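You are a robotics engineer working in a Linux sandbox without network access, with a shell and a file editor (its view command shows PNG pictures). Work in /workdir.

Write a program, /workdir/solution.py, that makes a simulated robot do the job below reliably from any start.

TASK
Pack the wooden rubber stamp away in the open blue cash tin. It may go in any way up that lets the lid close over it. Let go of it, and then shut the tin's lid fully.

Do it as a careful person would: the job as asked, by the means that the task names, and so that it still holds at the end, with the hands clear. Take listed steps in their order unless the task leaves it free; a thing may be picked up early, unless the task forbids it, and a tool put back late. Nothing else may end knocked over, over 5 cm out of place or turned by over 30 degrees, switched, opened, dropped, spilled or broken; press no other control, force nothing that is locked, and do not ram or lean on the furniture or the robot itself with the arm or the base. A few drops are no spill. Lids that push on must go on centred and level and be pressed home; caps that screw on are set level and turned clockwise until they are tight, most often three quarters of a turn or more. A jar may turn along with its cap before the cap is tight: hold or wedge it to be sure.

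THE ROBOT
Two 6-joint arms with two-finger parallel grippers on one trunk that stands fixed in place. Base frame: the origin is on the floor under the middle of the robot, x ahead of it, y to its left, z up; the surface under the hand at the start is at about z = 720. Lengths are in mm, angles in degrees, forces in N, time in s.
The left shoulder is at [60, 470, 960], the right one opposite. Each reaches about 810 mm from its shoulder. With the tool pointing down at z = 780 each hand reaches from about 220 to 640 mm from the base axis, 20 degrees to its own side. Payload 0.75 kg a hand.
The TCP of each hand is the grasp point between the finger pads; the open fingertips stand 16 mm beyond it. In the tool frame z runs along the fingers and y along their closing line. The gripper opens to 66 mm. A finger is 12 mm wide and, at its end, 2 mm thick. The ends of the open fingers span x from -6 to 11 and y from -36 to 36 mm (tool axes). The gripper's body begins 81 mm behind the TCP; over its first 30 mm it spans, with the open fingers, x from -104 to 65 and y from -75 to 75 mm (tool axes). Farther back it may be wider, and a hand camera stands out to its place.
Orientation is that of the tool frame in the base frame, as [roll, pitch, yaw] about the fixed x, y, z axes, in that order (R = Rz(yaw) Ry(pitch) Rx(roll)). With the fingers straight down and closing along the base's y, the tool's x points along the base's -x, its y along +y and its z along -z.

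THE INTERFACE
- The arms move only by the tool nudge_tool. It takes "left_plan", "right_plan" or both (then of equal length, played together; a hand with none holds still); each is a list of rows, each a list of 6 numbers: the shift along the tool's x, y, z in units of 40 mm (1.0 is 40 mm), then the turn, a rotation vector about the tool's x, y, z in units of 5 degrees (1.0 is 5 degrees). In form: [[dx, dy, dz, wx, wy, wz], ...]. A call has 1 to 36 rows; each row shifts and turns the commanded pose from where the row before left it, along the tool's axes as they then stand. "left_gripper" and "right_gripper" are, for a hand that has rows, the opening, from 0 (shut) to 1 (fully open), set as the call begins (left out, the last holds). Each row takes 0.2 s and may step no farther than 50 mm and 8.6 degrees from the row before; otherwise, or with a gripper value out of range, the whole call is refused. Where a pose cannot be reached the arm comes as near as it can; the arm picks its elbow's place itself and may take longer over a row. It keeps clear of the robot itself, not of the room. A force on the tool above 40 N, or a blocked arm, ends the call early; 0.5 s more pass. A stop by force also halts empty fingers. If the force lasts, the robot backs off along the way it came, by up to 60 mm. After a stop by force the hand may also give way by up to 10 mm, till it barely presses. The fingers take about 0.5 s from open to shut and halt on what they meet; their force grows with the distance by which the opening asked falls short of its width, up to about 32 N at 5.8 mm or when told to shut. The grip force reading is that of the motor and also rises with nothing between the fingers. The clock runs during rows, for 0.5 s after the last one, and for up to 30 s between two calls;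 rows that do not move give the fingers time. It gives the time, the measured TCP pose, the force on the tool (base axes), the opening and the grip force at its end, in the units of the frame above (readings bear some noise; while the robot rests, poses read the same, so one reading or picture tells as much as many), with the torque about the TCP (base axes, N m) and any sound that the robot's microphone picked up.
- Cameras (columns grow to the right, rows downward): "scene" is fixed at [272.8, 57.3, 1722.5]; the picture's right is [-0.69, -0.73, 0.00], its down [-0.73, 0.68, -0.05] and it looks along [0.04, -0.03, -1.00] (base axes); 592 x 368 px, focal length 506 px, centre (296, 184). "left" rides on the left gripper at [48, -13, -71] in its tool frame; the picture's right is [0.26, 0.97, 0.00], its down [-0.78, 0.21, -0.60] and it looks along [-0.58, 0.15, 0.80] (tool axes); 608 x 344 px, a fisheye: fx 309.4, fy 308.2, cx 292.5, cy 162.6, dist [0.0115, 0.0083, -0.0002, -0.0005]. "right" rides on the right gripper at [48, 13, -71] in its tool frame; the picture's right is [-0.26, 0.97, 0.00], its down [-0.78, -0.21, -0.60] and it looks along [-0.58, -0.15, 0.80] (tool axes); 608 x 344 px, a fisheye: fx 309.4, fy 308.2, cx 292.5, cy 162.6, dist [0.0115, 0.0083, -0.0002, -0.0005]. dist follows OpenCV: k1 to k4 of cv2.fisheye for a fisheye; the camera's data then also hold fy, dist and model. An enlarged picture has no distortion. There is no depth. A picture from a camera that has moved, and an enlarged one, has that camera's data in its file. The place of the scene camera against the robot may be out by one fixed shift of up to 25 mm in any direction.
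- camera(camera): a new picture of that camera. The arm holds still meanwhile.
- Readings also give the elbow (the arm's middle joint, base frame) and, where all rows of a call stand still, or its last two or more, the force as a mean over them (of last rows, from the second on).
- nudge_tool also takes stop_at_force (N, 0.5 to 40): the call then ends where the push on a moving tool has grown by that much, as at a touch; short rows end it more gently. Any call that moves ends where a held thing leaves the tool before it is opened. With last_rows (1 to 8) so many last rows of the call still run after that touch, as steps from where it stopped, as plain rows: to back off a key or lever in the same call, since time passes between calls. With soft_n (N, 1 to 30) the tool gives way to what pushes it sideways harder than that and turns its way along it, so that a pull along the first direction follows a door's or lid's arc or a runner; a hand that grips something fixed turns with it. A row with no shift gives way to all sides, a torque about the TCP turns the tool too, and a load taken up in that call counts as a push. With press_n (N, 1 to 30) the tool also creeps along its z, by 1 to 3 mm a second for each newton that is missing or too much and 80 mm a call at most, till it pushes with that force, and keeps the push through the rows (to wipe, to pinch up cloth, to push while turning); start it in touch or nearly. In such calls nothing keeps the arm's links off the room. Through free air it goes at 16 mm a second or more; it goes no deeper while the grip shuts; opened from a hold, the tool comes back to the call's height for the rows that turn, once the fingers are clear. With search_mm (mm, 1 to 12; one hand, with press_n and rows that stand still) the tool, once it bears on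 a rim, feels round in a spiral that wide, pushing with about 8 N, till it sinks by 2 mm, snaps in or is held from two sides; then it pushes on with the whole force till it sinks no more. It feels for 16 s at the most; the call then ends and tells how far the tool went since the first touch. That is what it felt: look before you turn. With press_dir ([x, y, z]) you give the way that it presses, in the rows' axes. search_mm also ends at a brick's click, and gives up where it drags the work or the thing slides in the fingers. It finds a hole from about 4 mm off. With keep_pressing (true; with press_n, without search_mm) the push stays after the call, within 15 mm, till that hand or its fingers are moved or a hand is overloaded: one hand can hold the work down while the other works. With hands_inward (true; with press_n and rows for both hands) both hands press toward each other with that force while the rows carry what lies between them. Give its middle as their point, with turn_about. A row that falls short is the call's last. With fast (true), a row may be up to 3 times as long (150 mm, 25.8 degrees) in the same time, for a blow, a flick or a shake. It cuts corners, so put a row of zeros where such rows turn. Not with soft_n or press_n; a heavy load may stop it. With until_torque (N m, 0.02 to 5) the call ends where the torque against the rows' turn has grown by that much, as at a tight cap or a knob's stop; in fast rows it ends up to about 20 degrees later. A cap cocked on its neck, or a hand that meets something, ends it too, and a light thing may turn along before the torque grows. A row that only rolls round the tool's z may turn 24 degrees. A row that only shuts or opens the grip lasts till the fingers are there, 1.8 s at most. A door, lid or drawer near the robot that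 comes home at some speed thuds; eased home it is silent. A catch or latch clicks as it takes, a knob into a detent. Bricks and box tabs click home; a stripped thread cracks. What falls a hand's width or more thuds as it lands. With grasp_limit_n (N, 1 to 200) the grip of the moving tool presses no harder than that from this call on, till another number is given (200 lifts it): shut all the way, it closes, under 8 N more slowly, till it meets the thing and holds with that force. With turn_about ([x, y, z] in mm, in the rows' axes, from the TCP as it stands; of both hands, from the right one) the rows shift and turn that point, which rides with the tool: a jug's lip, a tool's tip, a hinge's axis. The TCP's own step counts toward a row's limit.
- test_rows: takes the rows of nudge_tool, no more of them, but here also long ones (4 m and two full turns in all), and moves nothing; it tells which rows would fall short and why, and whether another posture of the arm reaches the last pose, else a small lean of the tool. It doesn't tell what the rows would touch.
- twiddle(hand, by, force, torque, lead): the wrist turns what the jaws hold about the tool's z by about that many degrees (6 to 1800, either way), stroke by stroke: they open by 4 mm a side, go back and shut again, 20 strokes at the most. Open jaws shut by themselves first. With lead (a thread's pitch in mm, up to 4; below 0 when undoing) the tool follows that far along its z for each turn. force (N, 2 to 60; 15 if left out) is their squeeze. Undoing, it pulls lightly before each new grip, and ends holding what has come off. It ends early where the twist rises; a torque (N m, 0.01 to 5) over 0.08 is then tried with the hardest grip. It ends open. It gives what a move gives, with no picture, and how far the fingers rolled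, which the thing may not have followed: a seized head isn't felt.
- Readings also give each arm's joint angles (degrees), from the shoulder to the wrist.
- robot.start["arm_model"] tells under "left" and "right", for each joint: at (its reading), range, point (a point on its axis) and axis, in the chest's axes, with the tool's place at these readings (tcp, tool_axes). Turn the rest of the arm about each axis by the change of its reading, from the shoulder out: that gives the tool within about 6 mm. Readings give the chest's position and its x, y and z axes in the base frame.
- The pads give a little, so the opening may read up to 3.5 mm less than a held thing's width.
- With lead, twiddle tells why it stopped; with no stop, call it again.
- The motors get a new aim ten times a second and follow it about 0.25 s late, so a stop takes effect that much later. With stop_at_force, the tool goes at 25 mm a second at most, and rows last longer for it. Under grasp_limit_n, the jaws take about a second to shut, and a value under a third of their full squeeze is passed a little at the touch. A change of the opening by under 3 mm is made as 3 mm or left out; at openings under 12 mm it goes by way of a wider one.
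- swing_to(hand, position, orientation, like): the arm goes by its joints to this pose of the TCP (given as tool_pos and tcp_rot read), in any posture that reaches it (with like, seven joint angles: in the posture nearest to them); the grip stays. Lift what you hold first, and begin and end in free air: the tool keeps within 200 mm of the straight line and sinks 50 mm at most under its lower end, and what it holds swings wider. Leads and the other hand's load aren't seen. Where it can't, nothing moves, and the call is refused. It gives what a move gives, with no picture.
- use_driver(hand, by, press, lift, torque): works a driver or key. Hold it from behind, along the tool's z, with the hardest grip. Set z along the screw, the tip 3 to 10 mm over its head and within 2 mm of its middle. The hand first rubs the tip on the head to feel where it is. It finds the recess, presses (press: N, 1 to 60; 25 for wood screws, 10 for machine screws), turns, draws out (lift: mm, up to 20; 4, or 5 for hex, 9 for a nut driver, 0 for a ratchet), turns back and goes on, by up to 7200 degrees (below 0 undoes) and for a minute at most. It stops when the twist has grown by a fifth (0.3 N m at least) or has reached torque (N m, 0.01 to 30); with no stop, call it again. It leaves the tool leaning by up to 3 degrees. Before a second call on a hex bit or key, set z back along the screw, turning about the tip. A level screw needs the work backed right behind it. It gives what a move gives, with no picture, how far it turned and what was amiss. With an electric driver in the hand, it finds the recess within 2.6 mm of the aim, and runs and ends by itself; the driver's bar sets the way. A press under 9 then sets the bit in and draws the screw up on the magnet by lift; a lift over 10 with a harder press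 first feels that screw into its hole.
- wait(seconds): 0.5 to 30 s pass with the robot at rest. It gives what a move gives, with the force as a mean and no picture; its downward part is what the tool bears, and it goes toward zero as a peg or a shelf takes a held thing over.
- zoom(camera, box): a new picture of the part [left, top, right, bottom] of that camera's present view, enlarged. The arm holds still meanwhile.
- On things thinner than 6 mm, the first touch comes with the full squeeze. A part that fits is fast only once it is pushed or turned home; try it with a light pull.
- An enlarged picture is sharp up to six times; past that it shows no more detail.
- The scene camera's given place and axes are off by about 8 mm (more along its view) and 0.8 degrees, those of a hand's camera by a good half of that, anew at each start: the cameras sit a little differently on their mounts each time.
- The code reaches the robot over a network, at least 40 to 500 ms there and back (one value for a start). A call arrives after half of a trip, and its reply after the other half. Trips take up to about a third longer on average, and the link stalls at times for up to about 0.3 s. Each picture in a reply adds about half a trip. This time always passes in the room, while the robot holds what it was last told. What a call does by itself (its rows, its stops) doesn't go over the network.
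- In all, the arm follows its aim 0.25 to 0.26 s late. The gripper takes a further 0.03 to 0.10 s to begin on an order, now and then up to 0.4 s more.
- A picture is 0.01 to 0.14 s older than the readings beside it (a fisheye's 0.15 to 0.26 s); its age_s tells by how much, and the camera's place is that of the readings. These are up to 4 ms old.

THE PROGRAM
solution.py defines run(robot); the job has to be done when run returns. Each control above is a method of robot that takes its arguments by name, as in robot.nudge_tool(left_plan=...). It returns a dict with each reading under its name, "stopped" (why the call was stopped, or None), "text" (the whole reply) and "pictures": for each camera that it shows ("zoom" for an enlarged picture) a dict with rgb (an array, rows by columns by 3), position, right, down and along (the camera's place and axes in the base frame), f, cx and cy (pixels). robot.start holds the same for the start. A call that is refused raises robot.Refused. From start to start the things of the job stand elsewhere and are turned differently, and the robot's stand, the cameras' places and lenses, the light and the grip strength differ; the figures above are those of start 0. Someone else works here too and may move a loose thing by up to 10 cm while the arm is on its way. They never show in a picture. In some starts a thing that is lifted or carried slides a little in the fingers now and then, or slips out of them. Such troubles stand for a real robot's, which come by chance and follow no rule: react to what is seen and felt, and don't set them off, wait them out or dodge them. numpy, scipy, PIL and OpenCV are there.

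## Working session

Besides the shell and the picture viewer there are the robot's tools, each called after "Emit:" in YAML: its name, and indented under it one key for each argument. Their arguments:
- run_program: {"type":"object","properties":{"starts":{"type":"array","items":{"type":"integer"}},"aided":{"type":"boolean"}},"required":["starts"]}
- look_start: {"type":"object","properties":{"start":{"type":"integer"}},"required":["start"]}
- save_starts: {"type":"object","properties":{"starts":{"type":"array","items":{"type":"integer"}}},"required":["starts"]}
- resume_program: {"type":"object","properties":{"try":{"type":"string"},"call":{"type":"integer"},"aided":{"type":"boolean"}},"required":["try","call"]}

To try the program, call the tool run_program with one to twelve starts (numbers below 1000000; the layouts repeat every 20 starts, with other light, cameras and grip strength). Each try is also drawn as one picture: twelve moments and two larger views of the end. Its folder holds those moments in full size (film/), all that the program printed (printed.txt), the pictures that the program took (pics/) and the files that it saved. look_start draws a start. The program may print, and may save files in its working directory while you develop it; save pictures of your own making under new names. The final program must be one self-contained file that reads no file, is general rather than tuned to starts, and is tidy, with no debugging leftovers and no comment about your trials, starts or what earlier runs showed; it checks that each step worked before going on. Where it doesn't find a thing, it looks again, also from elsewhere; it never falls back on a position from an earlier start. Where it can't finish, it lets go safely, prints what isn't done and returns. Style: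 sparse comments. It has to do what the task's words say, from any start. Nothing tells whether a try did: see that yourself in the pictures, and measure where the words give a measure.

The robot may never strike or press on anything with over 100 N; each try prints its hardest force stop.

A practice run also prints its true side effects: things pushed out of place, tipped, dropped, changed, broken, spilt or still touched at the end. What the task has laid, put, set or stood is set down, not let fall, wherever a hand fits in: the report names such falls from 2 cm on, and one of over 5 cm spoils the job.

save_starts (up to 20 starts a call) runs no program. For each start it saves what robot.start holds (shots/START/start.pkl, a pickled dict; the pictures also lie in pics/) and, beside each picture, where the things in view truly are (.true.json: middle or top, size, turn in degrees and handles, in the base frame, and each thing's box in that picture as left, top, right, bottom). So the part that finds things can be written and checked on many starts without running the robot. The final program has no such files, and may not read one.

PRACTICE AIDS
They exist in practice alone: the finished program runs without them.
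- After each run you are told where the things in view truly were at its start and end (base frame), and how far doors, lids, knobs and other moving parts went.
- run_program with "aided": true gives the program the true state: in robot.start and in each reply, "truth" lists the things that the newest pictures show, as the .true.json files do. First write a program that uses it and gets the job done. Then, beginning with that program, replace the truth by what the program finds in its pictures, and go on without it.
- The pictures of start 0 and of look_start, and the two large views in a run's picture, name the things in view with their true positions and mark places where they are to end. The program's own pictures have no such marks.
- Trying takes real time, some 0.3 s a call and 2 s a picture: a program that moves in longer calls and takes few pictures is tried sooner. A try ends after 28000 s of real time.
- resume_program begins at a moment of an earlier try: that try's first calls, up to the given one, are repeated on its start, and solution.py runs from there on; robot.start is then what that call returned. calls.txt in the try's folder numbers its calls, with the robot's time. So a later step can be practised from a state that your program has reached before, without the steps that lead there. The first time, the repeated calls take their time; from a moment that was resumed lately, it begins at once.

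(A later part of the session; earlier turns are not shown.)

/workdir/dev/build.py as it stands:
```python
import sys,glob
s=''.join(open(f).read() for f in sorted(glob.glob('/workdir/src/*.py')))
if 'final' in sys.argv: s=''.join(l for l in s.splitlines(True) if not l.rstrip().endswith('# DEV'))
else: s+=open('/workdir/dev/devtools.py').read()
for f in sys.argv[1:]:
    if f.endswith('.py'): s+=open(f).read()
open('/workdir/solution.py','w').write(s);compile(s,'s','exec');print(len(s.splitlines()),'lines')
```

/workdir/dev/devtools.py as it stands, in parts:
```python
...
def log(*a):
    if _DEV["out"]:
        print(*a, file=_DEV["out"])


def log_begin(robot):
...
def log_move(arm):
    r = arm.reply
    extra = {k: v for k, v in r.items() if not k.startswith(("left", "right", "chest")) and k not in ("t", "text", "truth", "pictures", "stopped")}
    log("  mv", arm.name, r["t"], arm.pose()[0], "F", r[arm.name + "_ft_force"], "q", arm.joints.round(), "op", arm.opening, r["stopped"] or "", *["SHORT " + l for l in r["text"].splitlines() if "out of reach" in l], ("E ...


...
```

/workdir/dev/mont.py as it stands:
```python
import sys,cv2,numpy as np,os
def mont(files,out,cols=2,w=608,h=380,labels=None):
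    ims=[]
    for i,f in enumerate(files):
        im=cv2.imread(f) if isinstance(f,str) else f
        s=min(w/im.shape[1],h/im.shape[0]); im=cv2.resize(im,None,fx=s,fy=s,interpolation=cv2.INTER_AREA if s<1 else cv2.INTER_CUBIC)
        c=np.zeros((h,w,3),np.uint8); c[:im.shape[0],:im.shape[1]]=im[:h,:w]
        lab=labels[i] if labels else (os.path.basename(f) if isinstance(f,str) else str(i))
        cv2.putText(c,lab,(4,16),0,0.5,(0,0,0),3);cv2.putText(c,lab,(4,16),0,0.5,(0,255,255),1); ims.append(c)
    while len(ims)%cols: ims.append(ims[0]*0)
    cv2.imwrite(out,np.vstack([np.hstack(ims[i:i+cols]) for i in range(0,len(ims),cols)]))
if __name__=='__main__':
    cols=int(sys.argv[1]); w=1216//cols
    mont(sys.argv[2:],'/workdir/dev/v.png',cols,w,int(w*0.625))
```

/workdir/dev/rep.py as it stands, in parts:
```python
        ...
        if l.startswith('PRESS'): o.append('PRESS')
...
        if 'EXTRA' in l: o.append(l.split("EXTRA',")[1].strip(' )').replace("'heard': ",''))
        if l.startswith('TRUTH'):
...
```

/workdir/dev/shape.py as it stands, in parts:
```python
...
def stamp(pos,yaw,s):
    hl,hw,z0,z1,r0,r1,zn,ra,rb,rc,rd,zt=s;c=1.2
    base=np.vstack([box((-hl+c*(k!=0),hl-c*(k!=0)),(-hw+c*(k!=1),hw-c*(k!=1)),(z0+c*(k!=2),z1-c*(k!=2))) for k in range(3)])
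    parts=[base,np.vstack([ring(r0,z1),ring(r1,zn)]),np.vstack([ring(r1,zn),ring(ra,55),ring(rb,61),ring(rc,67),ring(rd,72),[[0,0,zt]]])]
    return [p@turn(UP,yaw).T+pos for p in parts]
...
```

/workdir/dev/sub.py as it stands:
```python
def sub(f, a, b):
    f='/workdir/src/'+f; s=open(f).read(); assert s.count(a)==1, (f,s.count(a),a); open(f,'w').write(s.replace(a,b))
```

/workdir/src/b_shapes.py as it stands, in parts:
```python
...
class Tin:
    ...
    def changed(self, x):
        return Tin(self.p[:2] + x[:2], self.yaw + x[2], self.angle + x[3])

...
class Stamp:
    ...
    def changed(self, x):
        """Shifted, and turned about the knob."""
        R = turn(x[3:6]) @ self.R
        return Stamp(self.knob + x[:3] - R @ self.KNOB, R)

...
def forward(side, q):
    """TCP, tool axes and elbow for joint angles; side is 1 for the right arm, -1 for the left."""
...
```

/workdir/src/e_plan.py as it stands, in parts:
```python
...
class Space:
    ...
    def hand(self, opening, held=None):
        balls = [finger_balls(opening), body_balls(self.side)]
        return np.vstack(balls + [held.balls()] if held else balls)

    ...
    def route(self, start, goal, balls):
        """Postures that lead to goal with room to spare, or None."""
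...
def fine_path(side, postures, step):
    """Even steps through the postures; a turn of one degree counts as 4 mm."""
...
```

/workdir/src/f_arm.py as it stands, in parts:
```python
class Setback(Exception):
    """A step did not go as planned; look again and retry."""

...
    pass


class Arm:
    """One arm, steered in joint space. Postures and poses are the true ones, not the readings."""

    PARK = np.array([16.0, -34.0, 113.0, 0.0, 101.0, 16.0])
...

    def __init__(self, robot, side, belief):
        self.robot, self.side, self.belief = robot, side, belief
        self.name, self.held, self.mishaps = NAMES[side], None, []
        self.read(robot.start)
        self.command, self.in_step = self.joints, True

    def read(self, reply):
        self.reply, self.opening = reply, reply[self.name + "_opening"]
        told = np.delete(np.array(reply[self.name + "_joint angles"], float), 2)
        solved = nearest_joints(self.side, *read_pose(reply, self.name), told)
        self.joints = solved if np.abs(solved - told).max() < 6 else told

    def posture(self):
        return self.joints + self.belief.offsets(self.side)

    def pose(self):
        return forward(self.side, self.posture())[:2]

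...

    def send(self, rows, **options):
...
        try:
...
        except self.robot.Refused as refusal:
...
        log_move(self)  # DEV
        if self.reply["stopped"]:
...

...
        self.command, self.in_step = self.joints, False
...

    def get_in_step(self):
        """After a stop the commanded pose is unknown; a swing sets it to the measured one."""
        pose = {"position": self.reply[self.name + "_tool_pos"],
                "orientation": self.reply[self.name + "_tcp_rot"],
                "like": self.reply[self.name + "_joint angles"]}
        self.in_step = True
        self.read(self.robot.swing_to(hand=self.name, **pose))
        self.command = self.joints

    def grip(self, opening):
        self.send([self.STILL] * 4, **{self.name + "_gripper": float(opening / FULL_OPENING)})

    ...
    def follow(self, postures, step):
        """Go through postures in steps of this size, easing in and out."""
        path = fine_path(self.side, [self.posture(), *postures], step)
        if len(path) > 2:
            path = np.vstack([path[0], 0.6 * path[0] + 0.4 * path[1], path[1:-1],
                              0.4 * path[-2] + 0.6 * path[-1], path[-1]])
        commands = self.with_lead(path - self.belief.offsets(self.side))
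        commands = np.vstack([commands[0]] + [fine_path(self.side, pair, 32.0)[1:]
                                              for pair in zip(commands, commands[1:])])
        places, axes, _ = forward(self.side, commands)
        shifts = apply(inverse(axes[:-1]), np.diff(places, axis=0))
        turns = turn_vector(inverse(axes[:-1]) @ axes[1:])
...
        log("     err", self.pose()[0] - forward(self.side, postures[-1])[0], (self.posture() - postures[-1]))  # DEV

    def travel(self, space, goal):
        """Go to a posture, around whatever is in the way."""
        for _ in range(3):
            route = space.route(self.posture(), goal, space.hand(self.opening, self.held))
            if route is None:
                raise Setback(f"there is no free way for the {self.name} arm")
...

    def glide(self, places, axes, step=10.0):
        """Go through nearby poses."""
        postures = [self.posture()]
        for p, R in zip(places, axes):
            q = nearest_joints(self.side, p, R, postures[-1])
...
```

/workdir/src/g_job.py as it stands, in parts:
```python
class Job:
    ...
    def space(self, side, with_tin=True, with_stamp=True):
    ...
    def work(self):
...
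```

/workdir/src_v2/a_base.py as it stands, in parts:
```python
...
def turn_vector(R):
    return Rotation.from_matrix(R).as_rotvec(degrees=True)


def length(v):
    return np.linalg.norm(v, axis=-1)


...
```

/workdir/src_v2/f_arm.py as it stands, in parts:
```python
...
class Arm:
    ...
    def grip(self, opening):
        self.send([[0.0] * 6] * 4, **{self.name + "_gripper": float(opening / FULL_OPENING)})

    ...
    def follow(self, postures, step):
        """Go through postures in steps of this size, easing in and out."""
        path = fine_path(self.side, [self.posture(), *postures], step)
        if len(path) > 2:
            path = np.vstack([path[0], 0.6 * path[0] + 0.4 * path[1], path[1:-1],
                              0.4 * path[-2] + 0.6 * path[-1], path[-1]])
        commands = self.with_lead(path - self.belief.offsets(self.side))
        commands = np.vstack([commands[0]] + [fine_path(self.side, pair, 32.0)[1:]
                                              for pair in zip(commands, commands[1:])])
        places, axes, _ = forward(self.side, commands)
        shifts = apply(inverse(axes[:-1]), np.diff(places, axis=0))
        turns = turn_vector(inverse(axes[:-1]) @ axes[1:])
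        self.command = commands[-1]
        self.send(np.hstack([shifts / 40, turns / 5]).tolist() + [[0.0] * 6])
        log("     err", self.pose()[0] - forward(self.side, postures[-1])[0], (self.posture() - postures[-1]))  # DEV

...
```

Emit:
resume_program:
  try: "020_start101"
  call: 110

```text
start 101: the program ran to its end; ended at 173 s after 0 calls; force stops 0; side effects: none; picture: runs/021_start101/film.png
truly, at the start (base frame, mm): rubber stamp middle [381.0, -136.0, 759.0], turned 6.0 degrees; cash tin top [428.0, 64.0, 724.0], turned 142.0 degrees; cash tin lid middle [507.0, 167.0, 854.0], turned to 105.0 degrees (shut 0.0, open 105.0); cash tin middle [428.0, 64.0, 746.0], turned 142.0 degrees; bench scale middle [550.0, 330.0, 729.0], turned -90.0 degrees
truly, at the end (base frame, mm): rubber stamp middle [432.0, 89.0, 740.0], turned -103.0 degrees; cash tin top [428.0, 62.0, 724.0], turned 143.0 degrees; cash tin lid middle [426.0, 60.0, 796.0], turned to -0.0 degrees (shut 0.0, open 105.0); bench scale tare button middle [464.0, 275.0, 739.0], slid to -0.0 (shut 0.0, open 2.0); cash tin middle [428.0, 62.0, 746.0], turned 143.0 degrees; bench scale middle [550.0, 330.0, 729.0], turned -90.0 degrees; sown seed pan middle [510.0, 530.0, 740.0], turned -87.0 degrees
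truly, parts that move: cash tin lid turns from 0 (shut) to 105 (open) degrees: 105 at the start, -0 to 105 on the way, -0 at the end; dial turns from 0 (shut) to 355 (open) degrees: 0 at the start, 0 to 0 on the way, 0 at the end; thermostat dial turns from 0 (shut) to 180 (open) degrees: 0 at the start, 0 to 0 on the way, 0 at the end; bench scale tare button slides from 0 (shut) to 2 (open) mm: -0 at the start, -0 to -0 on the way, -0 at the end
t: 173.1
left_tool_pos: [321.2, 201.2, 924.6]
left_tcp_rot: [138.6, 26.7, 71.4]
left_ft_force: [2.7, -6.2, -9.3]
left_torque: [-0.2, -0.36, -0.02]
left_opening: 65.8
left_grip_force: 0.0
left_joint angles: [46.0, -9.4, 0.0, 143.1, 12.7, -1.5, -65.3]
left_elbow: [67.0, 462.9, 1266.0]
left hand out of reach, approached as far as the arm can: row 7 (row 7: the arm can't take that pose from this posture; short by 10.0 mm and 3.0 degrees)
right_tool_pos: [223.0, -410.8, 1103.7]
right_tcp_rot: [176.1, 0.6, 179.4]
right_ft_force: [0.9, 1.0, -0.4]
right_torque: [-0.02, 0.02, -0.03]
right_opening: 66.1
right_grip_force: 0.1
right_joint angles: [15.9, -35.5, 0.0, 113.2, 3.7, 100.6, 17.1]
right_elbow: [-61.0, -504.0, 1239.1]
left joints allow a turn about the tool's z of: [140.0, -290.0]
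chest position: [0.1, -0.1, 959.9]
chest axes: [[1.0, 0.0, 0.0], [0.0, 1.0, 0.0], [0.0, 0.0, 1.0]] None
```

```bash
cd /workdir && python3 - <<'EOF'
exec(open('dev/sub.py').read())
f='f_arm.py'
s=open('src/'+f).read()
a=s.index('    def send(');b=s.index('    def get_in_step')
s=s[:a]+'''    def send(self, rows, **options):
        """Run rows that end at self.command, and check that the arm got there."""
        try:
            self.read(self.robot.nudge_tool(**{self.name + "_plan": rows}, **options))
        except self.robot.Refused as refusal:
            raise self.halted(Setback, f"refused: {refusal}") from refusal
        log_move(self)  # DEV
        if self.reply["stopped"]:
            raise self.halted(Setback, self.reply["stopped"])
        places, axes, _ = forward(self.side, [self.joints, self.command])
        astray = length(places[0] - places[1]) > 35 or length(turn_vector(axes[0] @ axes[1].T)) > 8
        if astray or f"{self.name} hand out of reach" in self.reply["text"]:
            raise self.halted(FellShort, "it did not get where it was sent")

    def halted(self, kind, why):
        self.command, self.in_step = self.joints, False
        return kind(f"{self.name} arm: {why}")

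'''+s[b:]
open('src/'+f,'w').write(s)
sub(f,'''class Arm:
''','''class FellShort(Setback):
    pass


class Arm:
''')
sub(f,'''        self.command = commands[-1]
        self.send(np.hstack([shifts / 40, turns / 5]).tolist() + [[0.0] * 6])
''','''        rows = np.hstack([shifts / 40, turns / 5]).tolist()
        for k in range(0, len(rows), 35):
            self.command = commands[min(k + 35, len(rows))]
            self.send(rows[k:k + 35] + [self.STILL])
''')
sub(f,'self.send([[0.0] * 6] * 4,','self.send([self.STILL] * 4,')
sub(f,'''101.0, 16.0])
''','''101.0, 16.0])
    STILL = [0.0] * 6
''')
sub(f,'''            self.follow(route, 22.0 if self.held else 28.0)
            (p, R), (place, axes, _) = self.pose(), forward(self.side, goal)
            if length(p - place) < 25 and length(turn_vector(R @ axes.T)) < 5:
                return
            self.command, self.in_step = self.joints, False
        raise Setback(f"the {self.name} arm did not get where it was sent")
''','''            with contextlib.suppress(FellShort):
                return self.follow(route, 22.0 if self.held else 28.0)
        raise Setback(f"the {self.name} arm keeps falling short")
''')
s=open('dev/devtools.py').read()
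s=s.replace('''r["stopped"] or "", ''','''r["stopped"] or "", *["SHORT " + l for l in r["text"].splitlines() if "out of reach" in l], ''')
open('dev/devtools.py','w').write(s)
s=open('dev/rep.py').read()
s=s.replace("        if 'EXTRA' in l","        if 'SHORT' in l: o.append('SHORT')\n        if 'EXTRA' in l")
open('dev/rep.py','w').write(s)
EOF
cat > dev/x2.py <<'EOF'
def run(robot):
    log_begin(robot)
    job = Job(robot)
    n = dict(pick=0, down=0, find=0)
    pick_up, check_grip, find_tin = job.pick_up, job.check_grip, job.find_tin

    def bad_find():
        n["find"] += 1
        return n["find"] > 1 and find_tin()

    def bad_check(arm, view):
        n["down"] += 1
        if n["down"] == 3:
            raise Setback("TEST fault low in the tin")
        check_grip(arm, view)

    move_stamp = job.move_stamp

    def bad_move():
        n["pick"] += 1
        if n["pick"] == 1:
            job.stamp = job.stamp.changed(np.array([-20, -70, 0, 0, 0, 20.]))
        move_stamp()

    job.find_tin, job.check_grip, job.move_stamp = bad_find, bad_check, bad_move
    job.work()
EOF
python3 dev/build.py dev/x2.py
```

```text
1686 lines
```

Emit:
run_program:
  starts: [112,114,115]
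  aided: true

```text
start 112: the program ran to its end; ended at 215 s after 127 calls; force stops 0; side effects: none; picture: runs/022_start112/film.png
truly, at the start (base frame, mm): rubber stamp middle [317.0, -214.0, 759.0], turned 62.0 degrees; cash tin top [549.0, -69.0, 724.0], turned 45.0 degrees; cash tin lid middle [641.0, -161.0, 854.0], turned to 105.0 degrees (shut 0.0, open 105.0); dial middle [590.0, -365.0, 768.0], turned to 0.0 degrees (shut 0.0, open 355.0); kitchen timer middle [590.0, -365.0, 737.0], turned -90.0 degrees; bench scale tare button middle [464.0, 125.0, 739.0], slid to -0.0 (shut 0.0, open 2.0); ink pad middle [510.0, -490.0, 728.0], turned -90.0 degrees; cash tin middle [549.0, -69.0, 746.0], turned 45.0 degrees; desk fan vanes middle [821.0, -425.0, 985.0], turned to 0.0 degrees (shut 0.0, open 180.0); bench scale middle [550.0, 180.0, 729.0], turned -90.0 degrees
truly, at the end (base frame, mm): rubber stamp middle [527.0, -63.0, 740.0], turned -31.0 degrees; cash tin top [549.0, -68.0, 724.0], turned 45.0 degrees; cash tin lid middle [547.0, -66.0, 796.0], turned to -0.0 degrees (shut 0.0, open 105.0)
truly, parts that move: cash tin lid turns from 0 (shut) to 105 (open) degrees: 105 at the start, -0 to 105 on the way, -0 at the end; dial turns from 0 (shut) to 355 (open) degrees: 0 at the start, 0 to 0 on the way, 0 at the end; bench scale tare button slides from 0 (shut) to 2 (open) mm: -0 at the start, -0 to -0 on the way, -0 at the end; desk fan vanes turns from 0 (shut) to 180 (open) degrees: 0 at the start, 0 to 0 on the way, 0 at the end; thermostat dial turns from 0 (shut) to 180 (open) degrees: 0 at the start, 0 to 0 on the way, 0 at the end; printer power key slides from 0 (shut) to 4 (open) mm: -0 at the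 start, -0 to -0 on the way, -0 at the end; plant mister trigger turns from 0 (shut) to 20 (open) degrees: -0 at the start, -0 to -0 on the way, -0 at the end; propagator vent slides from 0 (shut) to 45 (open) mm: 0 at the start, 0 to 0 on the way, 0 at the end
Setback: the stamp is not where it was
Setback: TEST fault low in the tin
Done: the stamp lies in the tin and the lid is shut.

start 114: the program ran to its end; ended at 267 s after 149 calls; force stops 0; side effects: none; picture: runs/022_start114/film.png
truly, at the start (base frame, mm): rubber stamp middle [453.0, -40.0, 759.0], turned -120.0 degrees; cash tin top [510.0, 166.0, 724.0], turned -141.0 degrees; cash tin lid middle [428.0, 267.0, 854.0], turned to 105.0 degrees (shut 0.0, open 105.0); bench scale tare button middle [464.0, 375.0, 739.0], slid to -0.0 (shut 0.0, open 2.0); cash tin middle [510.0, 166.0, 746.0], turned -141.0 degrees; dial middle [590.0, -115.0, 768.0], turned to 0.0 degrees (shut 0.0, open 355.0); ink pad middle [510.0, -240.0, 728.0], turned -90.0 degrees; bench scale middle [550.0, 430.0, 729.0], turned -90.0 degrees; kitchen timer middle [590.0, -115.0, 737.0], turned -90.0 degrees
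truly, at the end (base frame, mm): rubber stamp middle [515.0, 139.0, 740.0], turned 115.0 degrees; cash tin lid middle [513.0, 163.0, 796.0], turned to -0.0 degrees (shut 0.0, open 105.0); bench scale tare button middle [464.0, 375.0, 739.0], slid to -0.0 (shut 0.0, open 2.0)
truly, parts that move: cash tin lid turns from 0 (shut) to 105 (open) degrees: 105 at the start, -0 to 105 on the way, -0 at the end; bench scale tare button slides from 0 (shut) to 2 (open) mm: -0 at the start, -0 to -0 on the way, -0 at the end; dial turns from 0 (shut) to 355 (open) degrees: 0 at the start, 0 to 0 on the way, 0 at the end; desk fan vanes turns from 0 (shut) to 180 (open) degrees: 0 at the start, 0 to 0 on the way, 0 at the end; thermostat dial turns from 0 (shut) to 180 (open) degrees: 0 at the start, 0 to 0 on the way, 0 at the end; desk fan speed dial turns from 0 (shut) to 120 (open) degrees: 0 at the start, 0 to 0 on the way, 0 at the end; printer power key slides from 0 (shut) to 4 (open) mm: -0 at the start, -0 to -0 on the way, -0 at the end; printer print key slides from 0 (shut) to 4 (open) mm: -0 at the start, -0 to -0 on the way, -0 at the end
Setback: the stamp is not where it was
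Setback: TEST fault low in the tin
Done: the stamp lies in the tin and the lid is shut.

start 115: the program ran to its end; ended at 219 s after 126 calls; force stops 0; side effects: none; picture: runs/022_start115/film.png
truly, at the start (base frame, mm): rubber stamp middle [380.0, -138.0, 759.0], turned 92.0 degrees; cash tin top [522.0, 33.0, 724.0], turned -178.0 degrees; cash tin lid middle [517.0, 163.0, 854.0], turned to 105.0 degrees (shut 0.0, open 105.0); cash tin middle [522.0, 33.0, 746.0], turned -178.0 degrees; ink pad middle [560.0, -340.0, 728.0], turned -90.0 degrees; dial middle [640.0, -215.0, 768.0], turned to 0.0 degrees (shut 0.0, open 355.0)
truly, at the end (base frame, mm): rubber stamp middle [474.0, 43.0, 740.0], turned 2.0 degrees; cash tin top [524.0, 31.0, 724.0], turned -177.0 degrees; cash tin lid middle [524.0, 28.0, 796.0], turned to -0.0 degrees (shut 0.0, open 105.0)
truly, parts that move: cash tin lid turns from 0 (shut) to 105 (open) degrees: 105 at the start, -0 to 105 on the way, -0 at the end; dial turns from 0 (shut) to 355 (open) degrees: 0 at the start, 0 to 0 on the way, 0 at the end; desk fan vanes turns from 0 (shut) to 180 (open) degrees: 0 at the start, 0 to 0 on the way, 0 at the end; bench scale tare button slides from 0 (shut) to 2 (open) mm: -0 at the start, -0 to -0 on the way, -0 at the end; thermostat dial turns from 0 (shut) to 180 (open) degrees: 0 at the start, 0 to 0 on the way, 0 at the end; desk fan speed dial turns from 0 (shut) to 120 (open) degrees: 0 at the start, 0 to 0 on the way, 0 at the end
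Setback: the stamp is not where it was
Setback: TEST fault low in the tin
Done: the stamp lies in the tin and the lid is shut.
```

```bash
cd /workdir && python3 dev/rep.py runs/022_start* | cut -c1-700
```

```text
112 s0.76 pack 1.0R s0.75 [the stamp is not where it was] s0.76 pack 0.8R rel3.2 [TEST fault low in the tin] rel2.6 <tilt2 z720> s0.76 pack 1.0R rel1.0 <tilt83 z723> s0.89 lid0.0 7.0° {'thud'} -0.0° -0.0° | refit min 0.08 bad updates []
114 s0.74 pack 4.1L s0.65 s0.07 [the stamp is not where it was] s0.75 pack 2.8L rel1.3 [TEST fault low in the tin] rel3.2 <tilt7 z720> s0.77 pack 2.8L rel2.8 <tilt79 z727> s0.85 lid0.7 8.1° {'thud'} -0.0° -0.0° | refit min 0.05 bad updates []
115 s0.75 pack 3.1R s0.75 [the stamp is not where it was] s0.75 pack 3.0R rel2.9 [TEST fault low in the tin] rel2.9 <tilt6 z720> s0.7 pack 2.6R rel3.3 <tilt74 z722> s0.76 lid0.0 7.3° {'thud'} -0.0° -0.0° | refit min 0.0 bad updates []
```

```bash
cd /workdir && cat > dev/x3.py <<'EOF'
def run(robot):
    log_begin(robot)
    job = Job(robot)
    n = dict(drop=0)
    travel = Arm.travel
    rng = np.random.default_rng(int(abs(robot.start["left_tool_pos"][0] * 1000 + robot.start["pictures"]["scene"]["f"] * 977)))

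    def bad(arm, space, goal):
        if arm.held and n["drop"] < 2:
            n["drop"] += 1
            path = fine_path(arm.side, [arm.posture()] + space.route(arm.posture(), goal, space.hand(arm.opening, arm.held)), 15)
            arm.follow(list(path[1:2 + int(rng.uniform(0.05, 0.75) * len(path))]), 22.0)
            log("DROP", arm.pose()[0])
            arm.grip(50)
            raise Setback("TEST drop")
        travel(arm, space, goal)

    Arm.travel = bad
    Job.ROUNDS = 9
    job.work()
EOF
python3 dev/build.py dev/x3.py
```

```text
1680 lines
```

Emit:
run_program:
  starts: [120,121,123,126,130,131]
  aided: true

```text
start 120: the program ran to its end; ended at 626 s after 297 calls; force stops 0; side effects: stamp was dropped, not set down; rubber stamp was let fall 6 cm into its place; picture: runs/023_start120/film.png
truly, at the start (base frame, mm): rubber stamp middle [307.0, -163.0, 759.0], turned 97.0 degrees; cash tin top [455.0, 37.0, 724.0], turned 170.0 degrees; cash tin lid middle [477.0, 165.0, 854.0], turned to 105.0 degrees (shut 0.0, open 105.0); cash tin middle [455.0, 37.0, 746.0], turned 170.0 degrees; dial middle [640.0, -215.0, 768.0], turned to 0.0 degrees (shut 0.0, open 355.0); ink pad middle [560.0, -340.0, 728.0], turned -90.0 degrees; kitchen timer middle [640.0, -215.0, 737.0], turned -90.0 degrees
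truly, at the end (base frame, mm): rubber stamp middle [372.0, -13.0, 759.0], turned -32.0 degrees; cash tin top [455.0, 37.0, 724.0], turned 170.0 degrees; cash tin lid middle [477.0, 165.0, 854.0], turned to 105.0 degrees (shut 0.0, open 105.0)
truly, parts that move: cash tin lid turns from 0 (shut) to 105 (open) degrees: 105 at the start, 105 to 105 on the way, 105 at the end; dial turns from 0 (shut) to 355 (open) degrees: 0 at the start, 0 to 0 on the way, 0 at the end; bench scale tare button slides from 0 (shut) to 2 (open) mm: -0 at the start, -0 to -0 on the way, -0 at the end; thermostat dial turns from 0 (shut) to 180 (open) degrees: 0 at the start, 0 to 0 on the way, 0 at the end; plant mister trigger turns from 0 (shut) to 20 (open) degrees: -0 at the start, -0 to -0 on the way, -0 at the end; desk fan vanes turns from 0 (shut) to 180 (open) degrees: 0 at the start, 0 to 0 on the way, 0 at the end; desk fan speed dial turns from 0 (shut) to 120 (open) degrees: 0 at the start, 0 to 0 on the way, 0 at the end
Setback: TEST drop
Setback: TEST drop
Setback: the stamp is not where it was
Setback: the stamp is not where it was
Setback: the stamp is not where it was
Setback: the stamp is not where it was
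Setback: the stamp is not where it was
Setback: the stamp is not where it was
Setback: the stamp is not where it was
Not done: the stamp is not packed in the tin and the lid is not shut.

start 121: the program ran to its end; ended at 100 s after 65 calls; force stops 0; side effects: stamp was dropped, not set down; rubber stamp was let fall 12 cm into its place; picture: runs/023_start121/film.png
truly, at the start (base frame, mm): rubber stamp middle [381.0, -136.0, 759.0], turned 6.0 degrees; cash tin top [428.0, 64.0, 724.0], turned 142.0 degrees; cash tin lid middle [507.0, 167.0, 854.0], turned to 105.0 degrees (shut 0.0, open 105.0); cash tin middle [428.0, 64.0, 746.0], turned 142.0 degrees; bench scale middle [550.0, 330.0, 729.0], turned -90.0 degrees
truly, at the end (base frame, mm): rubber stamp middle [475.0, 32.0, 740.0], turned 57.0 degrees; cash tin top [428.0, 64.0, 724.0], turned 142.0 degrees; cash tin lid middle [426.0, 62.0, 796.0], turned to -0.0 degrees (shut 0.0, open 105.0)
truly, parts that move: cash tin lid turns from 0 (shut) to 105 (open) degrees: 105 at the start, -0 to 105 on the way, -0 at the end; dial turns from 0 (shut) to 355 (open) degrees: 0 at the start, 0 to 0 on the way, 0 at the end; bench scale tare button slides from 0 (shut) to 2 (open) mm: -0 at the start, -0 to -0 on the way, -0 at the end; desk fan speed dial turns from 0 (shut) to 120 (open) degrees: 0 at the start, 0 to 0 on the way, 0 at the end; thermostat dial turns from 0 (shut) to 180 (open) degrees: 0 at the start, 0 to 0 on the way, 0 at the end; propagator vent slides from 0 (shut) to 45 (open) mm: 0 at the start, 0 to 0 on the way, 0 at the end
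Setback: TEST drop
Done: the stamp lies in the tin and the lid is shut.

start 123: the program ran to its end; ended at 134 s after 73 calls; force stops 0; side effects: stamp was dropped, not set down; rubber stamp was let fall 11 cm into its place; picture: runs/023_start123/film.png
truly, at the start (base frame, mm): rubber stamp middle [474.0, -155.0, 759.0], turned 172.0 degrees; cash tin top [426.0, 38.0, 724.0], turned -122.0 degrees; cash tin lid middle [315.0, 107.0, 854.0], turned to 105.0 degrees (shut 0.0, open 105.0); cash tin middle [426.0, 38.0, 746.0], turned -122.0 degrees; bench scale tare button middle [464.0, 325.0, 739.0], slid to -0.0 (shut 0.0, open 2.0); dial middle [590.0, -165.0, 768.0], turned to 0.0 degrees (shut 0.0, open 355.0); ink pad middle [510.0, -290.0, 728.0], turned -90.0 degrees; kitchen timer middle [590.0, -165.0, 737.0], turned -90.0 degrees
truly, at the end (base frame, mm): rubber stamp middle [669.0, -119.0, 736.0], turned 76.0 degrees; cash tin top [426.0, 38.0, 724.0], turned -122.0 degrees; cash tin lid middle [315.0, 107.0, 854.0], turned to 105.0 degrees (shut 0.0, open 105.0); bench scale tare button middle [464.0, 325.0, 739.0], slid to -0.0 (shut 0.0, open 2.0)
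truly, parts that move: cash tin lid turns from 0 (shut) to 105 (open) degrees: 105 at the start, 105 to 105 on the way, 105 at the end; bench scale tare button slides from 0 (shut) to 2 (open) mm: -0 at the start, -0 to -0 on the way, -0 at the end; dial turns from 0 (shut) to 355 (open) degrees: 0 at the start, 0 to 0 on the way, 0 at the end; desk fan vanes turns from 0 (shut) to 180 (open) degrees: 0 at the start, 0 to 0 on the way, 0 at the end; desk fan speed dial turns from 0 (shut) to 120 (open) degrees: 0 at the start, 0 to 0 on the way, 0 at the end
Setback: TEST drop
Setback: neither hand can bring the stamp to the tin
Setback: neither hand can bring the stamp to the tin
Setback: neither hand can bring the stamp to the tin
Setback: neither hand can bring the stamp to the tin
Setback: neither hand can bring the stamp to the tin
Setback: neither hand can bring the stamp to the tin
Setback: neither hand can bring the stamp to the tin
Setback: neither hand can bring the stamp to the tin
Not done: the stamp is not packed in the tin and the lid is not shut.

start 126: the program ran to its end; ended at 832 s after 343 calls; force stops 0; side effects: none; picture: runs/023_start126/film.png
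truly, at the start (base frame, mm): rubber stamp middle [262.0, -58.0, 759.0], turned 0.0 degrees; cash tin top [409.0, 177.0, 724.0], turned 176.0 degrees; cash tin lid middle [417.0, 307.0, 854.0], turned to 105.0 degrees (shut 0.0, open 105.0); cash tin middle [409.0, 177.0, 746.0], turned 176.0 degrees; dial middle [590.0, -115.0, 768.0], turned to 0.0 degrees (shut 0.0, open 355.0); ink pad middle [510.0, -240.0, 728.0], turned -90.0 degrees; kitchen timer middle [590.0, -115.0, 737.0], turned -90.0 degrees
truly, at the end (base frame, mm): rubber stamp middle [462.0, 181.0, 740.0], turned -79.0 degrees; cash tin top [409.0, 177.0, 724.0], turned 176.0 degrees; cash tin lid middle [417.0, 307.0, 854.0], turned to 105.0 degrees (shut 0.0, open 105.0); bench scale tare button middle [464.0, 375.0, 739.0], slid to -0.0 (shut 0.0, open 2.0)
truly, parts that move: cash tin lid turns from 0 (shut) to 105 (open) degrees: 105 at the start, 105 to 105 on the way, 105 at the end; dial turns from 0 (shut) to 355 (open) degrees: 0 at the start, 0 to 0 on the way, 0 at the end; bench scale tare button slides from 0 (shut) to 2 (open) mm: -0 at the start, -0 to -0 on the way, -0 at the end; thermostat dial turns from 0 (shut) to 180 (open) degrees: 0 at the start, 0 to 0 on the way, 0 at the end; desk fan vanes turns from 0 (shut) to 180 (open) degrees: 0 at the start, 0 to 0 on the way, 0 at the end; desk fan speed dial turns from 0 (shut) to 120 (open) degrees: 0 at the start, 0 to 0 on the way, 0 at the end; plant mister trigger turns from 0 (shut) to 20 (open) degrees: -0 at the start, -0 to -0 on the way, -0 at the end; propagator vent slides from 0 (shut) to 45 (open) mm: 0 at the start, 0 to 0 on the way, 0 at the end
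Setback: TEST drop
Setback: the fingers did not get hold of the stamp
Setback: TEST drop
Setback: left arm: stopped in row 5 (left hand): the held thing left the tool; the commanded pose is now the measured one
Setback: the stamp was not found
Setback: the stamp was not found
Setback: the stamp was not found
Setback: the stamp was not found
Not done: the stamp is not packed in the tin and the lid is not shut.

start 130: the program ran to its end; ended at 128 s after 72 calls; force stops 0; side effects: stamp was dropped, not set down; rubber stamp was let fall 9 cm into its place; picture: runs/023_start130/film.png
truly, at the start (base frame, mm): rubber stamp middle [363.0, -125.0, 759.0], turned 19.0 degrees; cash tin top [441.0, 181.0, 724.0], turned -130.0 degrees; cash tin lid middle [341.0, 265.0, 854.0], turned to 105.0 degrees (shut 0.0, open 105.0); cash tin middle [441.0, 181.0, 746.0], turned -130.0 degrees; bench scale middle [550.0, 430.0, 729.0], turned -90.0 degrees; dial middle [590.0, -115.0, 768.0], turned to 0.0 degrees (shut 0.0, open 355.0); ink pad middle [510.0, -240.0, 728.0], turned -90.0 degrees; kitchen timer middle [590.0, -115.0, 737.0], turned -90.0 degrees; plant mister trigger middle [652.0, 630.0, 900.0], turned to -0.0 degrees (shut 0.0, open 20.0)
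truly, at the end (base frame, mm): rubber stamp middle [431.0, 98.0, 740.0], turned -22.0 degrees; cash tin top [441.0, 181.0, 724.0], turned -130.0 degrees; cash tin lid middle [443.0, 179.0, 796.0], turned to -0.0 degrees (shut 0.0, open 105.0); bench scale tare button middle [464.0, 375.0, 739.0], slid to -0.0 (shut 0.0, open 2.0); index card middle [475.0, -395.0, 721.0], turned -83.0 degrees
truly, parts that move: cash tin lid turns from 0 (shut) to 105 (open) degrees: 105 at the start, -0 to 105 on the way, -0 at the end; dial turns from 0 (shut) to 355 (open) degrees: 0 at the start, 0 to 0 on the way, 0 at the end; plant mister trigger turns from 0 (shut) to 20 (open) degrees: -0 at the start, -0 to -0 on the way, -0 at the end; bench scale tare button slides from 0 (shut) to 2 (open) mm: -0 at the start, -0 to -0 on the way, -0 at the end; desk fan vanes turns from 0 (shut) to 180 (open) degrees: 0 at the start, 0 to 0 on the way, 0 at the end; desk fan speed dial turns from 0 (shut) to 120 (open) degrees: 0 at the start, 0 to 0 on the way, 0 at the end; thermostat dial turns from 0 (shut) to 180 (open) degrees: 0 at the start, 0 to 0 on the way, 0 at the end
Setback: TEST drop
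Done: the stamp lies in the tin and the lid is shut.

start 131: the program ran to its end; ended at 273 s after 176 calls; force stops 2, the hardest at 62 N; side effects: none; picture: runs/023_start131/film.png
truly, at the start (base frame, mm): rubber stamp middle [329.0, -156.0, 759.0], turned -73.0 degrees; cash tin top [492.0, 74.0, 724.0], turned 151.0 degrees; cash tin lid middle [555.0, 188.0, 854.0], turned to 105.0 degrees (shut 0.0, open 105.0); bench scale tare button middle [514.0, 325.0, 739.0], slid to -0.0 (shut 0.0, open 2.0); cash tin middle [492.0, 74.0, 746.0], turned 151.0 degrees; bench scale middle [600.0, 380.0, 729.0], turned -90.0 degrees
truly, at the end (base frame, mm): rubber stamp middle [448.0, 87.0, 740.0], turned 169.0 degrees; cash tin top [492.0, 72.0, 724.0], turned 152.0 degrees; cash tin lid middle [491.0, 70.0, 796.0], turned to -0.0 degrees (shut 0.0, open 105.0)
truly, parts that move: cash tin lid turns from 0 (shut) to 105 (open) degrees: 105 at the start, -0 to 105 on the way, -0 at the end; bench scale tare button slides from 0 (shut) to 2 (open) mm: -0 at the start, -0 to -0 on the way, -0 at the end; dial turns from 0 (shut) to 355 (open) degrees: 0 at the start, 0 to 0 on the way, 0 at the end; thermostat dial turns from 0 (shut) to 180 (open) degrees: 0 at the start, 0 to 0 on the way, 0 at the end
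Setback: TEST drop
Setback: TEST drop
Setback: left arm: stopped in row 1 (left hand): the force on the tool passed its limit at 54 N (the readings are from after the stop); the commanded pose is now the measured one
Setback: left arm: stopped in row 1 (left hand): the force on the tool passed its limit at 62 N (the readings are from after the stop); the commanded pose is now the measured one
Done: the stamp lies in the tin and the lid is shut.
```

```bash
cd /workdir && python3 dev/rep.py runs/023_start* | cut -c1-700
```

```text
120 s0.74 pack 2.2R rel2.2 [TEST drop] s0.91 pack 5.7R rel1.8 [TEST drop] s0.2 s0.19 s0.19 s0.19 s0.2 s0.44 s0.17 s0.51 s0.21 s0.21 s0.43 pack 7.3R s0.19 [the stamp is not where it was] s0.19 s0.19 s0.21 s0.19 s0.3 s0.45 s0.48 s0.22 s0.22 s0.4 pack 8.3R s0.29 s0.19 [the stamp is not where it was] s0.18 s0.19 s0.18 s0.2 s0.27 s0.43 s0.18 s0.47 s0.24 s0.21 s0.37 pack 8.2R s0.25 s0.19 [the stamp is not where it was] s0.19 s0.19 s0.2 s0.18 s0.46 s0.46 s0.23 s0.21 s0.4 pack 8.2R s0.37 s0.19 [the stamp is not where it was] s0.19 s0.19 s0.15 s0.19 s0.3 s0.44 s0.48 s0.2 s0.22 s0.39 pack 8.4R s0.2 [the stamp is not where it was] s0.18 s0.2 s0.2 s0.2 s0.45 s0.46 s0.21 s0.23 s0.43 pack 10.0R s0.19 [the
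121 s0.81 pack 1.7R rel2.4 {'thud'} [TEST drop] s0.9 lid0.4 5.6° {'thud'} -0.0° -0.0° | refit min 0.84 bad updates []
123 s0.74 pack 1.2R rel1.2 [TEST drop] s0.94 [neither hand can bring the stamp to the tin] s0.94 [neither hand can bring the stamp to the tin] s0.94 [neither hand can bring the stamp to the tin] s0.94 [neither hand can bring the stamp to the tin] s0.94 [neither hand can bring the stamp to the tin] s0.12 s0.86 [neither hand can bring the stamp to the tin] s0.94 [neither hand can bring the stamp to the tin] s0.94 [neither hand can bring the stamp to the tin] | refit min 0.86 bad updates []
126 s0.93 pack 2.0L rel2.1 [TEST drop] s0.24 s0.07 s0.28 s0.47 s0.23 s0.06 s0.41 s0.2 s0.35 pack 6.5L [the fingers did not get hold of the stamp] s0.23 s0.07 s0.46 s0.42 s0.57 s0.2 s0.06 s0.05 s0.12 s0.28 s0.16 pack 1.5L rel0.4 {'thud'} [TEST drop] s0.58 s0.19 s0.07 s0.14 s0.16 s0.3 s0.3 s0.55 s0.22 s0.16 s0.41 s0.19 s0.11 s0.45 pack 5.2L rel3.6 {'stopped in row 5 (left hand)': 'the held thing left the tool; the commanded pose is now the measured one'} [left arm: stopped in row 5 (left hand): the held thing left th] s0.24 s0.07 s0.16 s0.06 s0.15 s0.12 s0.33 s0.21 s0.13 s0.4 s0.29 s0.11 s0.41 s0.14 s0.09 [the stamp was not found] s0.27 s0.07 s0.18 s0.07 s0.19 s0.11 s0.18 s0.16 s0.1 s0.4 s0.3 
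130 s0.75 pack 1.1L rel0.9 [TEST drop] s0.9 lid0.1 6.0° {'thud'} -0.0° -0.0° | refit min 0.89 bad updates []
131 s0.75 pack 4.1R rel4.2 [TEST drop] s0.94 pack 6.7L rel1.8 [TEST drop] s0.91 pack 2.6L {'stops so far': '1, the hardest at 54 N', 'stopped in row 1 (left hand)': 'the force on the tool passed its limit at 54 N (the readings are from after the stop); the commanded pose is now the measured one'} [left arm: stopped in row 1 (left hand): the force on the tool ] {'stops so far': '1, the hardest at 54 N'} {'stops so far': '1, the hardest at 54 N'} s0.91 pack 2.4L {'stops so far': '1, the hardest at 54 N'} {'stops so far': '1, the hardest at 54 N'} {'stops so far': '1, the hardest at 54 N'} {'stops so far': '1, the hardest at 54 N'} {'stops so far': '1, the hardest at 54 N'} {'stops so far': '1,
```

```bash
cd /workdir && sed -i "s/if 'EXTRA' in l:/if 'heard' in l:/" dev/rep.py; awk '/^PLAN/{c++} c>=3&&c<5' runs/023_start131/out.txt | grep -v -E "^ +(cal|->)" | sed "s/array//g; s/  */ /g; s/('EXTRA.*//" | cut -c1-150 | head -60; grep TRUTH runs/023_start131/out.txt
```

```text
PLAN plan_packing (np.float64(2.568851133020898), -1) [ 46.8 37.6 98. 57.2 46.6 -113.7] [ 0. 3.4 62.4] 31.0 [-0.31, -0.56, -0.77]
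 mv left 109.8 [ 226. 421.6 1100.7] F [7.1, -2.5, 3.1] q [ 14. -35. 113. 5. 103. 15.] op 52.5 
 mv left 115.3 [300.7 37. 792.8] F [-8.6, 10.6, 6.4] q [ 45. 37. 97. 61. 48. -113.] op 52.5 
 err [ 0.8 0.9 -0.7] [-0. 0.1 -0.2 -0.6 0. 0.8]
update 0 1.0 chi 0.2 [ 0.3 -0.2 -0.1 -0. -0. 0. -0. ]
refit 0.93 0.99 [-5.6 -1.6 -2.6 1.2 -0.6 -1.1]
 mv left 118.2 [284.1 15.2 755.4] F [-8.6, 11.8, 7.0] q [ 48. 43. 95. 66. 45. -116.] op 52.5 
 err [ 0.6 0.4 -0.7] [-0.1 0.2 -0.3 -0.7 0.3 0.5]
refit 0.83 0.98 [-1. -4.2 -2.5 1.6 -1.2 0.6]
 mv left 120.5 [278.8 -1.5 736.4] F [-7.3, 15.8, 13.3] q [ 50. 47. 92. 68. 43. -118.] op 52.8 
 err [4.2 2.2 2. ] [-0.5 -0.3 0.2 -0.2 -0. -0.6]
 mv left 121.7 [279.2 -3.2 736.5] F [-5.2, 17.0, 14.1] q [ 50. 47. 92. 68. 42. -118.] op 52.8 
 err [4.5 0.5 2.1] [-0.4 -0.3 0.1 0.3 -0.2 -0. ]
 mv left 122.7 [279.1 -4.2 736.2] F [-4.5, 15.3, 13.7] q [ 50. 47. 92. 68. 42. -117.] op 52.5 
 err [ 4.4 -0.5 1.8] [-0.4 -0. -0.4 -0.2 0.1 0.3]
 mv left 123.7 [278.8 -4.6 736.1] F [-0.7, 14.3, 14.1] q [ 50. 47. 92. 68. 42. -117.] op 52.1 
 err [ 4.1 -0.9 1.7] [-0.3 -0. -0.3 0.1 -0. 0.4]
 mv left 124.8 [278.7 -4.6 736. ] F [2.5, 10.7, 13.4] q [ 51. 47. 92. 68. 42. -117.] op 52.1 
 err [ 4. -0.9 1.6] [-0.3 -0. -0.4 -0.1 -0.1 0. ]
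 mv left 125.9 [278.6 -4.7 736.1] F [15.1, 0.9, 12.5] q [ 51. 47. 92. 68. 42. -117.] op 52.1 
 err [ 3.9 -1. 1.7] [-0.3 0. -0.3 0.2 0. -0.5]
 mv left 126.7 [273.5 -3.7 736.5] F [-3.5, 3.2, 1.5] q [ 51. 47. 92. 68. 42. -116.] op 41.3 stopped in row 1 (left hand): the force on the tool passed
SETBACK left arm: stopped in row 1 (left hand): the force on the tool passed its limit at 54 N (the readings are from after the stop); the commanded p
update 0 1.0 chi 0.1 [ 0.1 -0.1 -0. -0. 0. 0. -0. ]
 mv left 130.0 [290.4 21.2 784.3] F [9.8, -13.5, -10.4] q [ 47. 39. 96. 64. 46. -114.] op 41.3 
 err [ 3.2 -0.2 3.2] [-0.4 -0.2 -0.2 0.5 0.4 -0.6]
 mv left 135.7 [ 228.2 426.6 1097. ] F [10.2, -4.2, 7.8] q [ 11. -35. 114. 6. 102. 13.] op 41.3 
 err [-1.5 5.3 -2.5] [-3. -1. 1.1 1.3 -0.6 -2.6]
update 0 1.0 chi 0.0 [-0. 0. 0.1 -0. 0. -0. -0.1]
stamp? [265.7 -26.2 750. ] 0.91 1.0
STATE tin [492.9 77.7] 151.3 104.4 stamp (([268.6, -18.7, 733.9]), [0.47, 0.88, -0.02], 152) packed False cpu 11
TRUTH tin [492.0, 74.0, 724.0] 151.0 105.0 stamp [267.0, -22.0, 736.0] 152.0 89 [719.0, 752.0]
PLAN plan_packing (np.float64(2.4029395220853678), -1) [ 47.2 37.1 98.9 -122. -45.6 66.4] [ 0. 3.4 62.4] 31.0 [-0.3, -0.57, -0.77]
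 mv left 139.2 [ 227.9 426.9 1096.5] F [-0.8, 0.3, 3.7] q [ 11. -35. 114. 6. 102. 13.] op 52.5 
 mv left 147.1 [292.9 41.1 785.5] F [-8.6, 9.5, 5.2] q [ 45. 37. 99. -117. -44. 66.] op 52.5 
 err [-4.4 5.4 -8.4] [-0. 0.5 0.8 -0.2 0.1 -0.3]
update 0 1.0 chi 0.0 [ 0. -0. 0. -0. 0. 0. -0.]
refit 0.93 0.99 [-7.5 -2.4 -3.1 0.8 -0.2 -1.2]
 mv left 150.0 [276.4 16.4 749.6] F [-8.1, 12.3, 7.1] q [ 49. 43. 97. -113. -40. 63.] op 52.5 
 err [-2.8 3.1 -6.4] [ 0.1 0.6 0.2 -0.4 -0. -0.1]
 mv left 151.6 [278.3 14.7 750.9] F [-2.8, 4.5, -5.6] q [ 49. 43. 96. -113. -40. 63.] op 52.5 
 err [-0.9 1.2 -5.1] [ 0. 0.6 0. 0.1 0.2 -0. ]
 mv left 152.6 [279. 14. 752.5] F [2.3, -1.6, -9.8] q [ 49. 43. 96. -113. -40. 63.] op 52.5 
 err [-0.2 0.6 -3.5] [ 0. 0.5 -0.2 -0.2 -0. 0.4]
 mv left 153.6 [279.6 12.8 756.2] F [8.2, -8.4, -10.5] q [ 49. 43. 96. -113. -40. 63.] op 52.5 
 err [ 0.4 -0.6 0.2] [-0. 0.1 -0.1 0. -0. -0. ]
refit 0.83 0.98 [-1. -4.3 -2.6 1.3 -1.1 0.8]
 mv left 156.0 [275.2 1.4 736.3] F [-9.0, 23.7, 21.8] q [ 50. 47. 94. -111. -39. 63.] op 53.5 
 err [4.5 6.6 2.1] [-0.9 -0.6 0.8 -0.3 -0.4 -0.4]
 mv left 157.6 [276. -3. 736.1] F [-3.7, 26.7, 24.7] q [ 51. 47. 93. -110. -39. 63.] op 53.2 
 err [5.4 2.3 1.9] [-0.6 -0.3 0.3 0.3 0.1 0.3]
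 mv left 159.2 [275.9 -5.3 736.3] F [-3.9, 27.3, 23.8] q [ 51. 47. 92. -111. -39. 63.] op 53.2 
 err [ 5.2 -0. 2.1] [-0.5 -0.1 -0.5 -0.5 -0.2 0.2]
 mv left 160.3 [275.6 -5.9 736.4] F [9.0, 13.8, 22.7] q [ 51. 47. 92. -111. -39. 63.] op 52.8 
 err [ 5. -0.6 2.1] [-0.4 -0.1 -0.3 0.3 0.1 -0.3]
 mv left 161.1 [271.6 -6. 736.6] F [-1.0, -0.8, 0.4] q [ 51. 47. 92. -111. -39. 64.] op 45.1 stopped in row 1 (left hand): the force on the tool passe
SETBACK left arm: stopped in row 1 (left hand): the force on the tool passed its limit at 62 N (the readings are from after the stop); the commanded p
update 0 1.0 chi 0.0 [ 0.1 -0. -0. -0. -0. 0. -0. ]
 mv left 164.4 [287.5 19.6 782.7] F [9.5, -12.4, -10.3] q [ 47. 39. 97. -115. -43. 66.] op 45.1 
 err [2.2 0.1 1.7] [-0.3 -0.1 -0. 0.4 -0.1 -0.6]
TRUTH tin [492.0, 74.0, 724.0] 151.0 105.0 stamp [329.0, -156.0, 759.0] -73.0 0 [720.0, 798.0]
TRUTH tin [492.0, 74.0, 724.0] 151.0 105.0 stamp [229.0, -52.0, 736.0] -165.0 89 [719.0, 752.0]
TRUTH tin [492.0, 74.0, 724.0] 151.0 105.0 stamp [269.0, -20.0, 736.0] 151.0 89 [719.0, 752.0]
TRUTH tin [492.0, 74.0, 724.0] 151.0 105.0 stamp [267.0, -22.0, 736.0] 152.0 89 [719.0, 752.0]
TRUTH tin [492.0, 74.0, 724.0] 151.0 105.0 stamp [266.0, -23.0, 736.0] 152.0 89 [719.0, 752.0]
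TRUTH tin [492.0, 74.0, 724.0] 151.0 105.0 stamp [449.0, 89.0, 747.0] 168.0 89 [730.0, 764.0]
TRUTH tin [492.0, 74.0, 724.0] 151.0 105.0 stamp [448.0, 89.0, 740.0] 168.0 89 [723.0, 756.0]
TRUTH tin [492.0, 72.0, 724.0] 152.0 4.4 stamp [448.0, 87.0, 740.0] 168.0 89 [723.0, 756.0]
TRUTH tin [492.0, 72.0, 724.0] 152.0 -0.0 stamp [448.0, 87.0, 740.0] 169.0 89 [723.0, 756.0]
TRUTH tin [492.0, 72.0, 724.0] 152.0 -0.0 stamp [448.0, 87.0, 740.0] 169.0 89 [723.0, 756.0]
```

```bash
cd /workdir && python3 dev/mont.py 3 $(ls runs/023_start120/d??_stamp.jpg | sed -n '3p;8p;10p') $(ls runs/023_start126/d??_stamp.jpg | sed -n '2p;5p;8p') $(ls runs/023_start126/d???_stamp.jpg | tail -15 | sed -n '1p;7p;10p')
```

```text
(no output)
```

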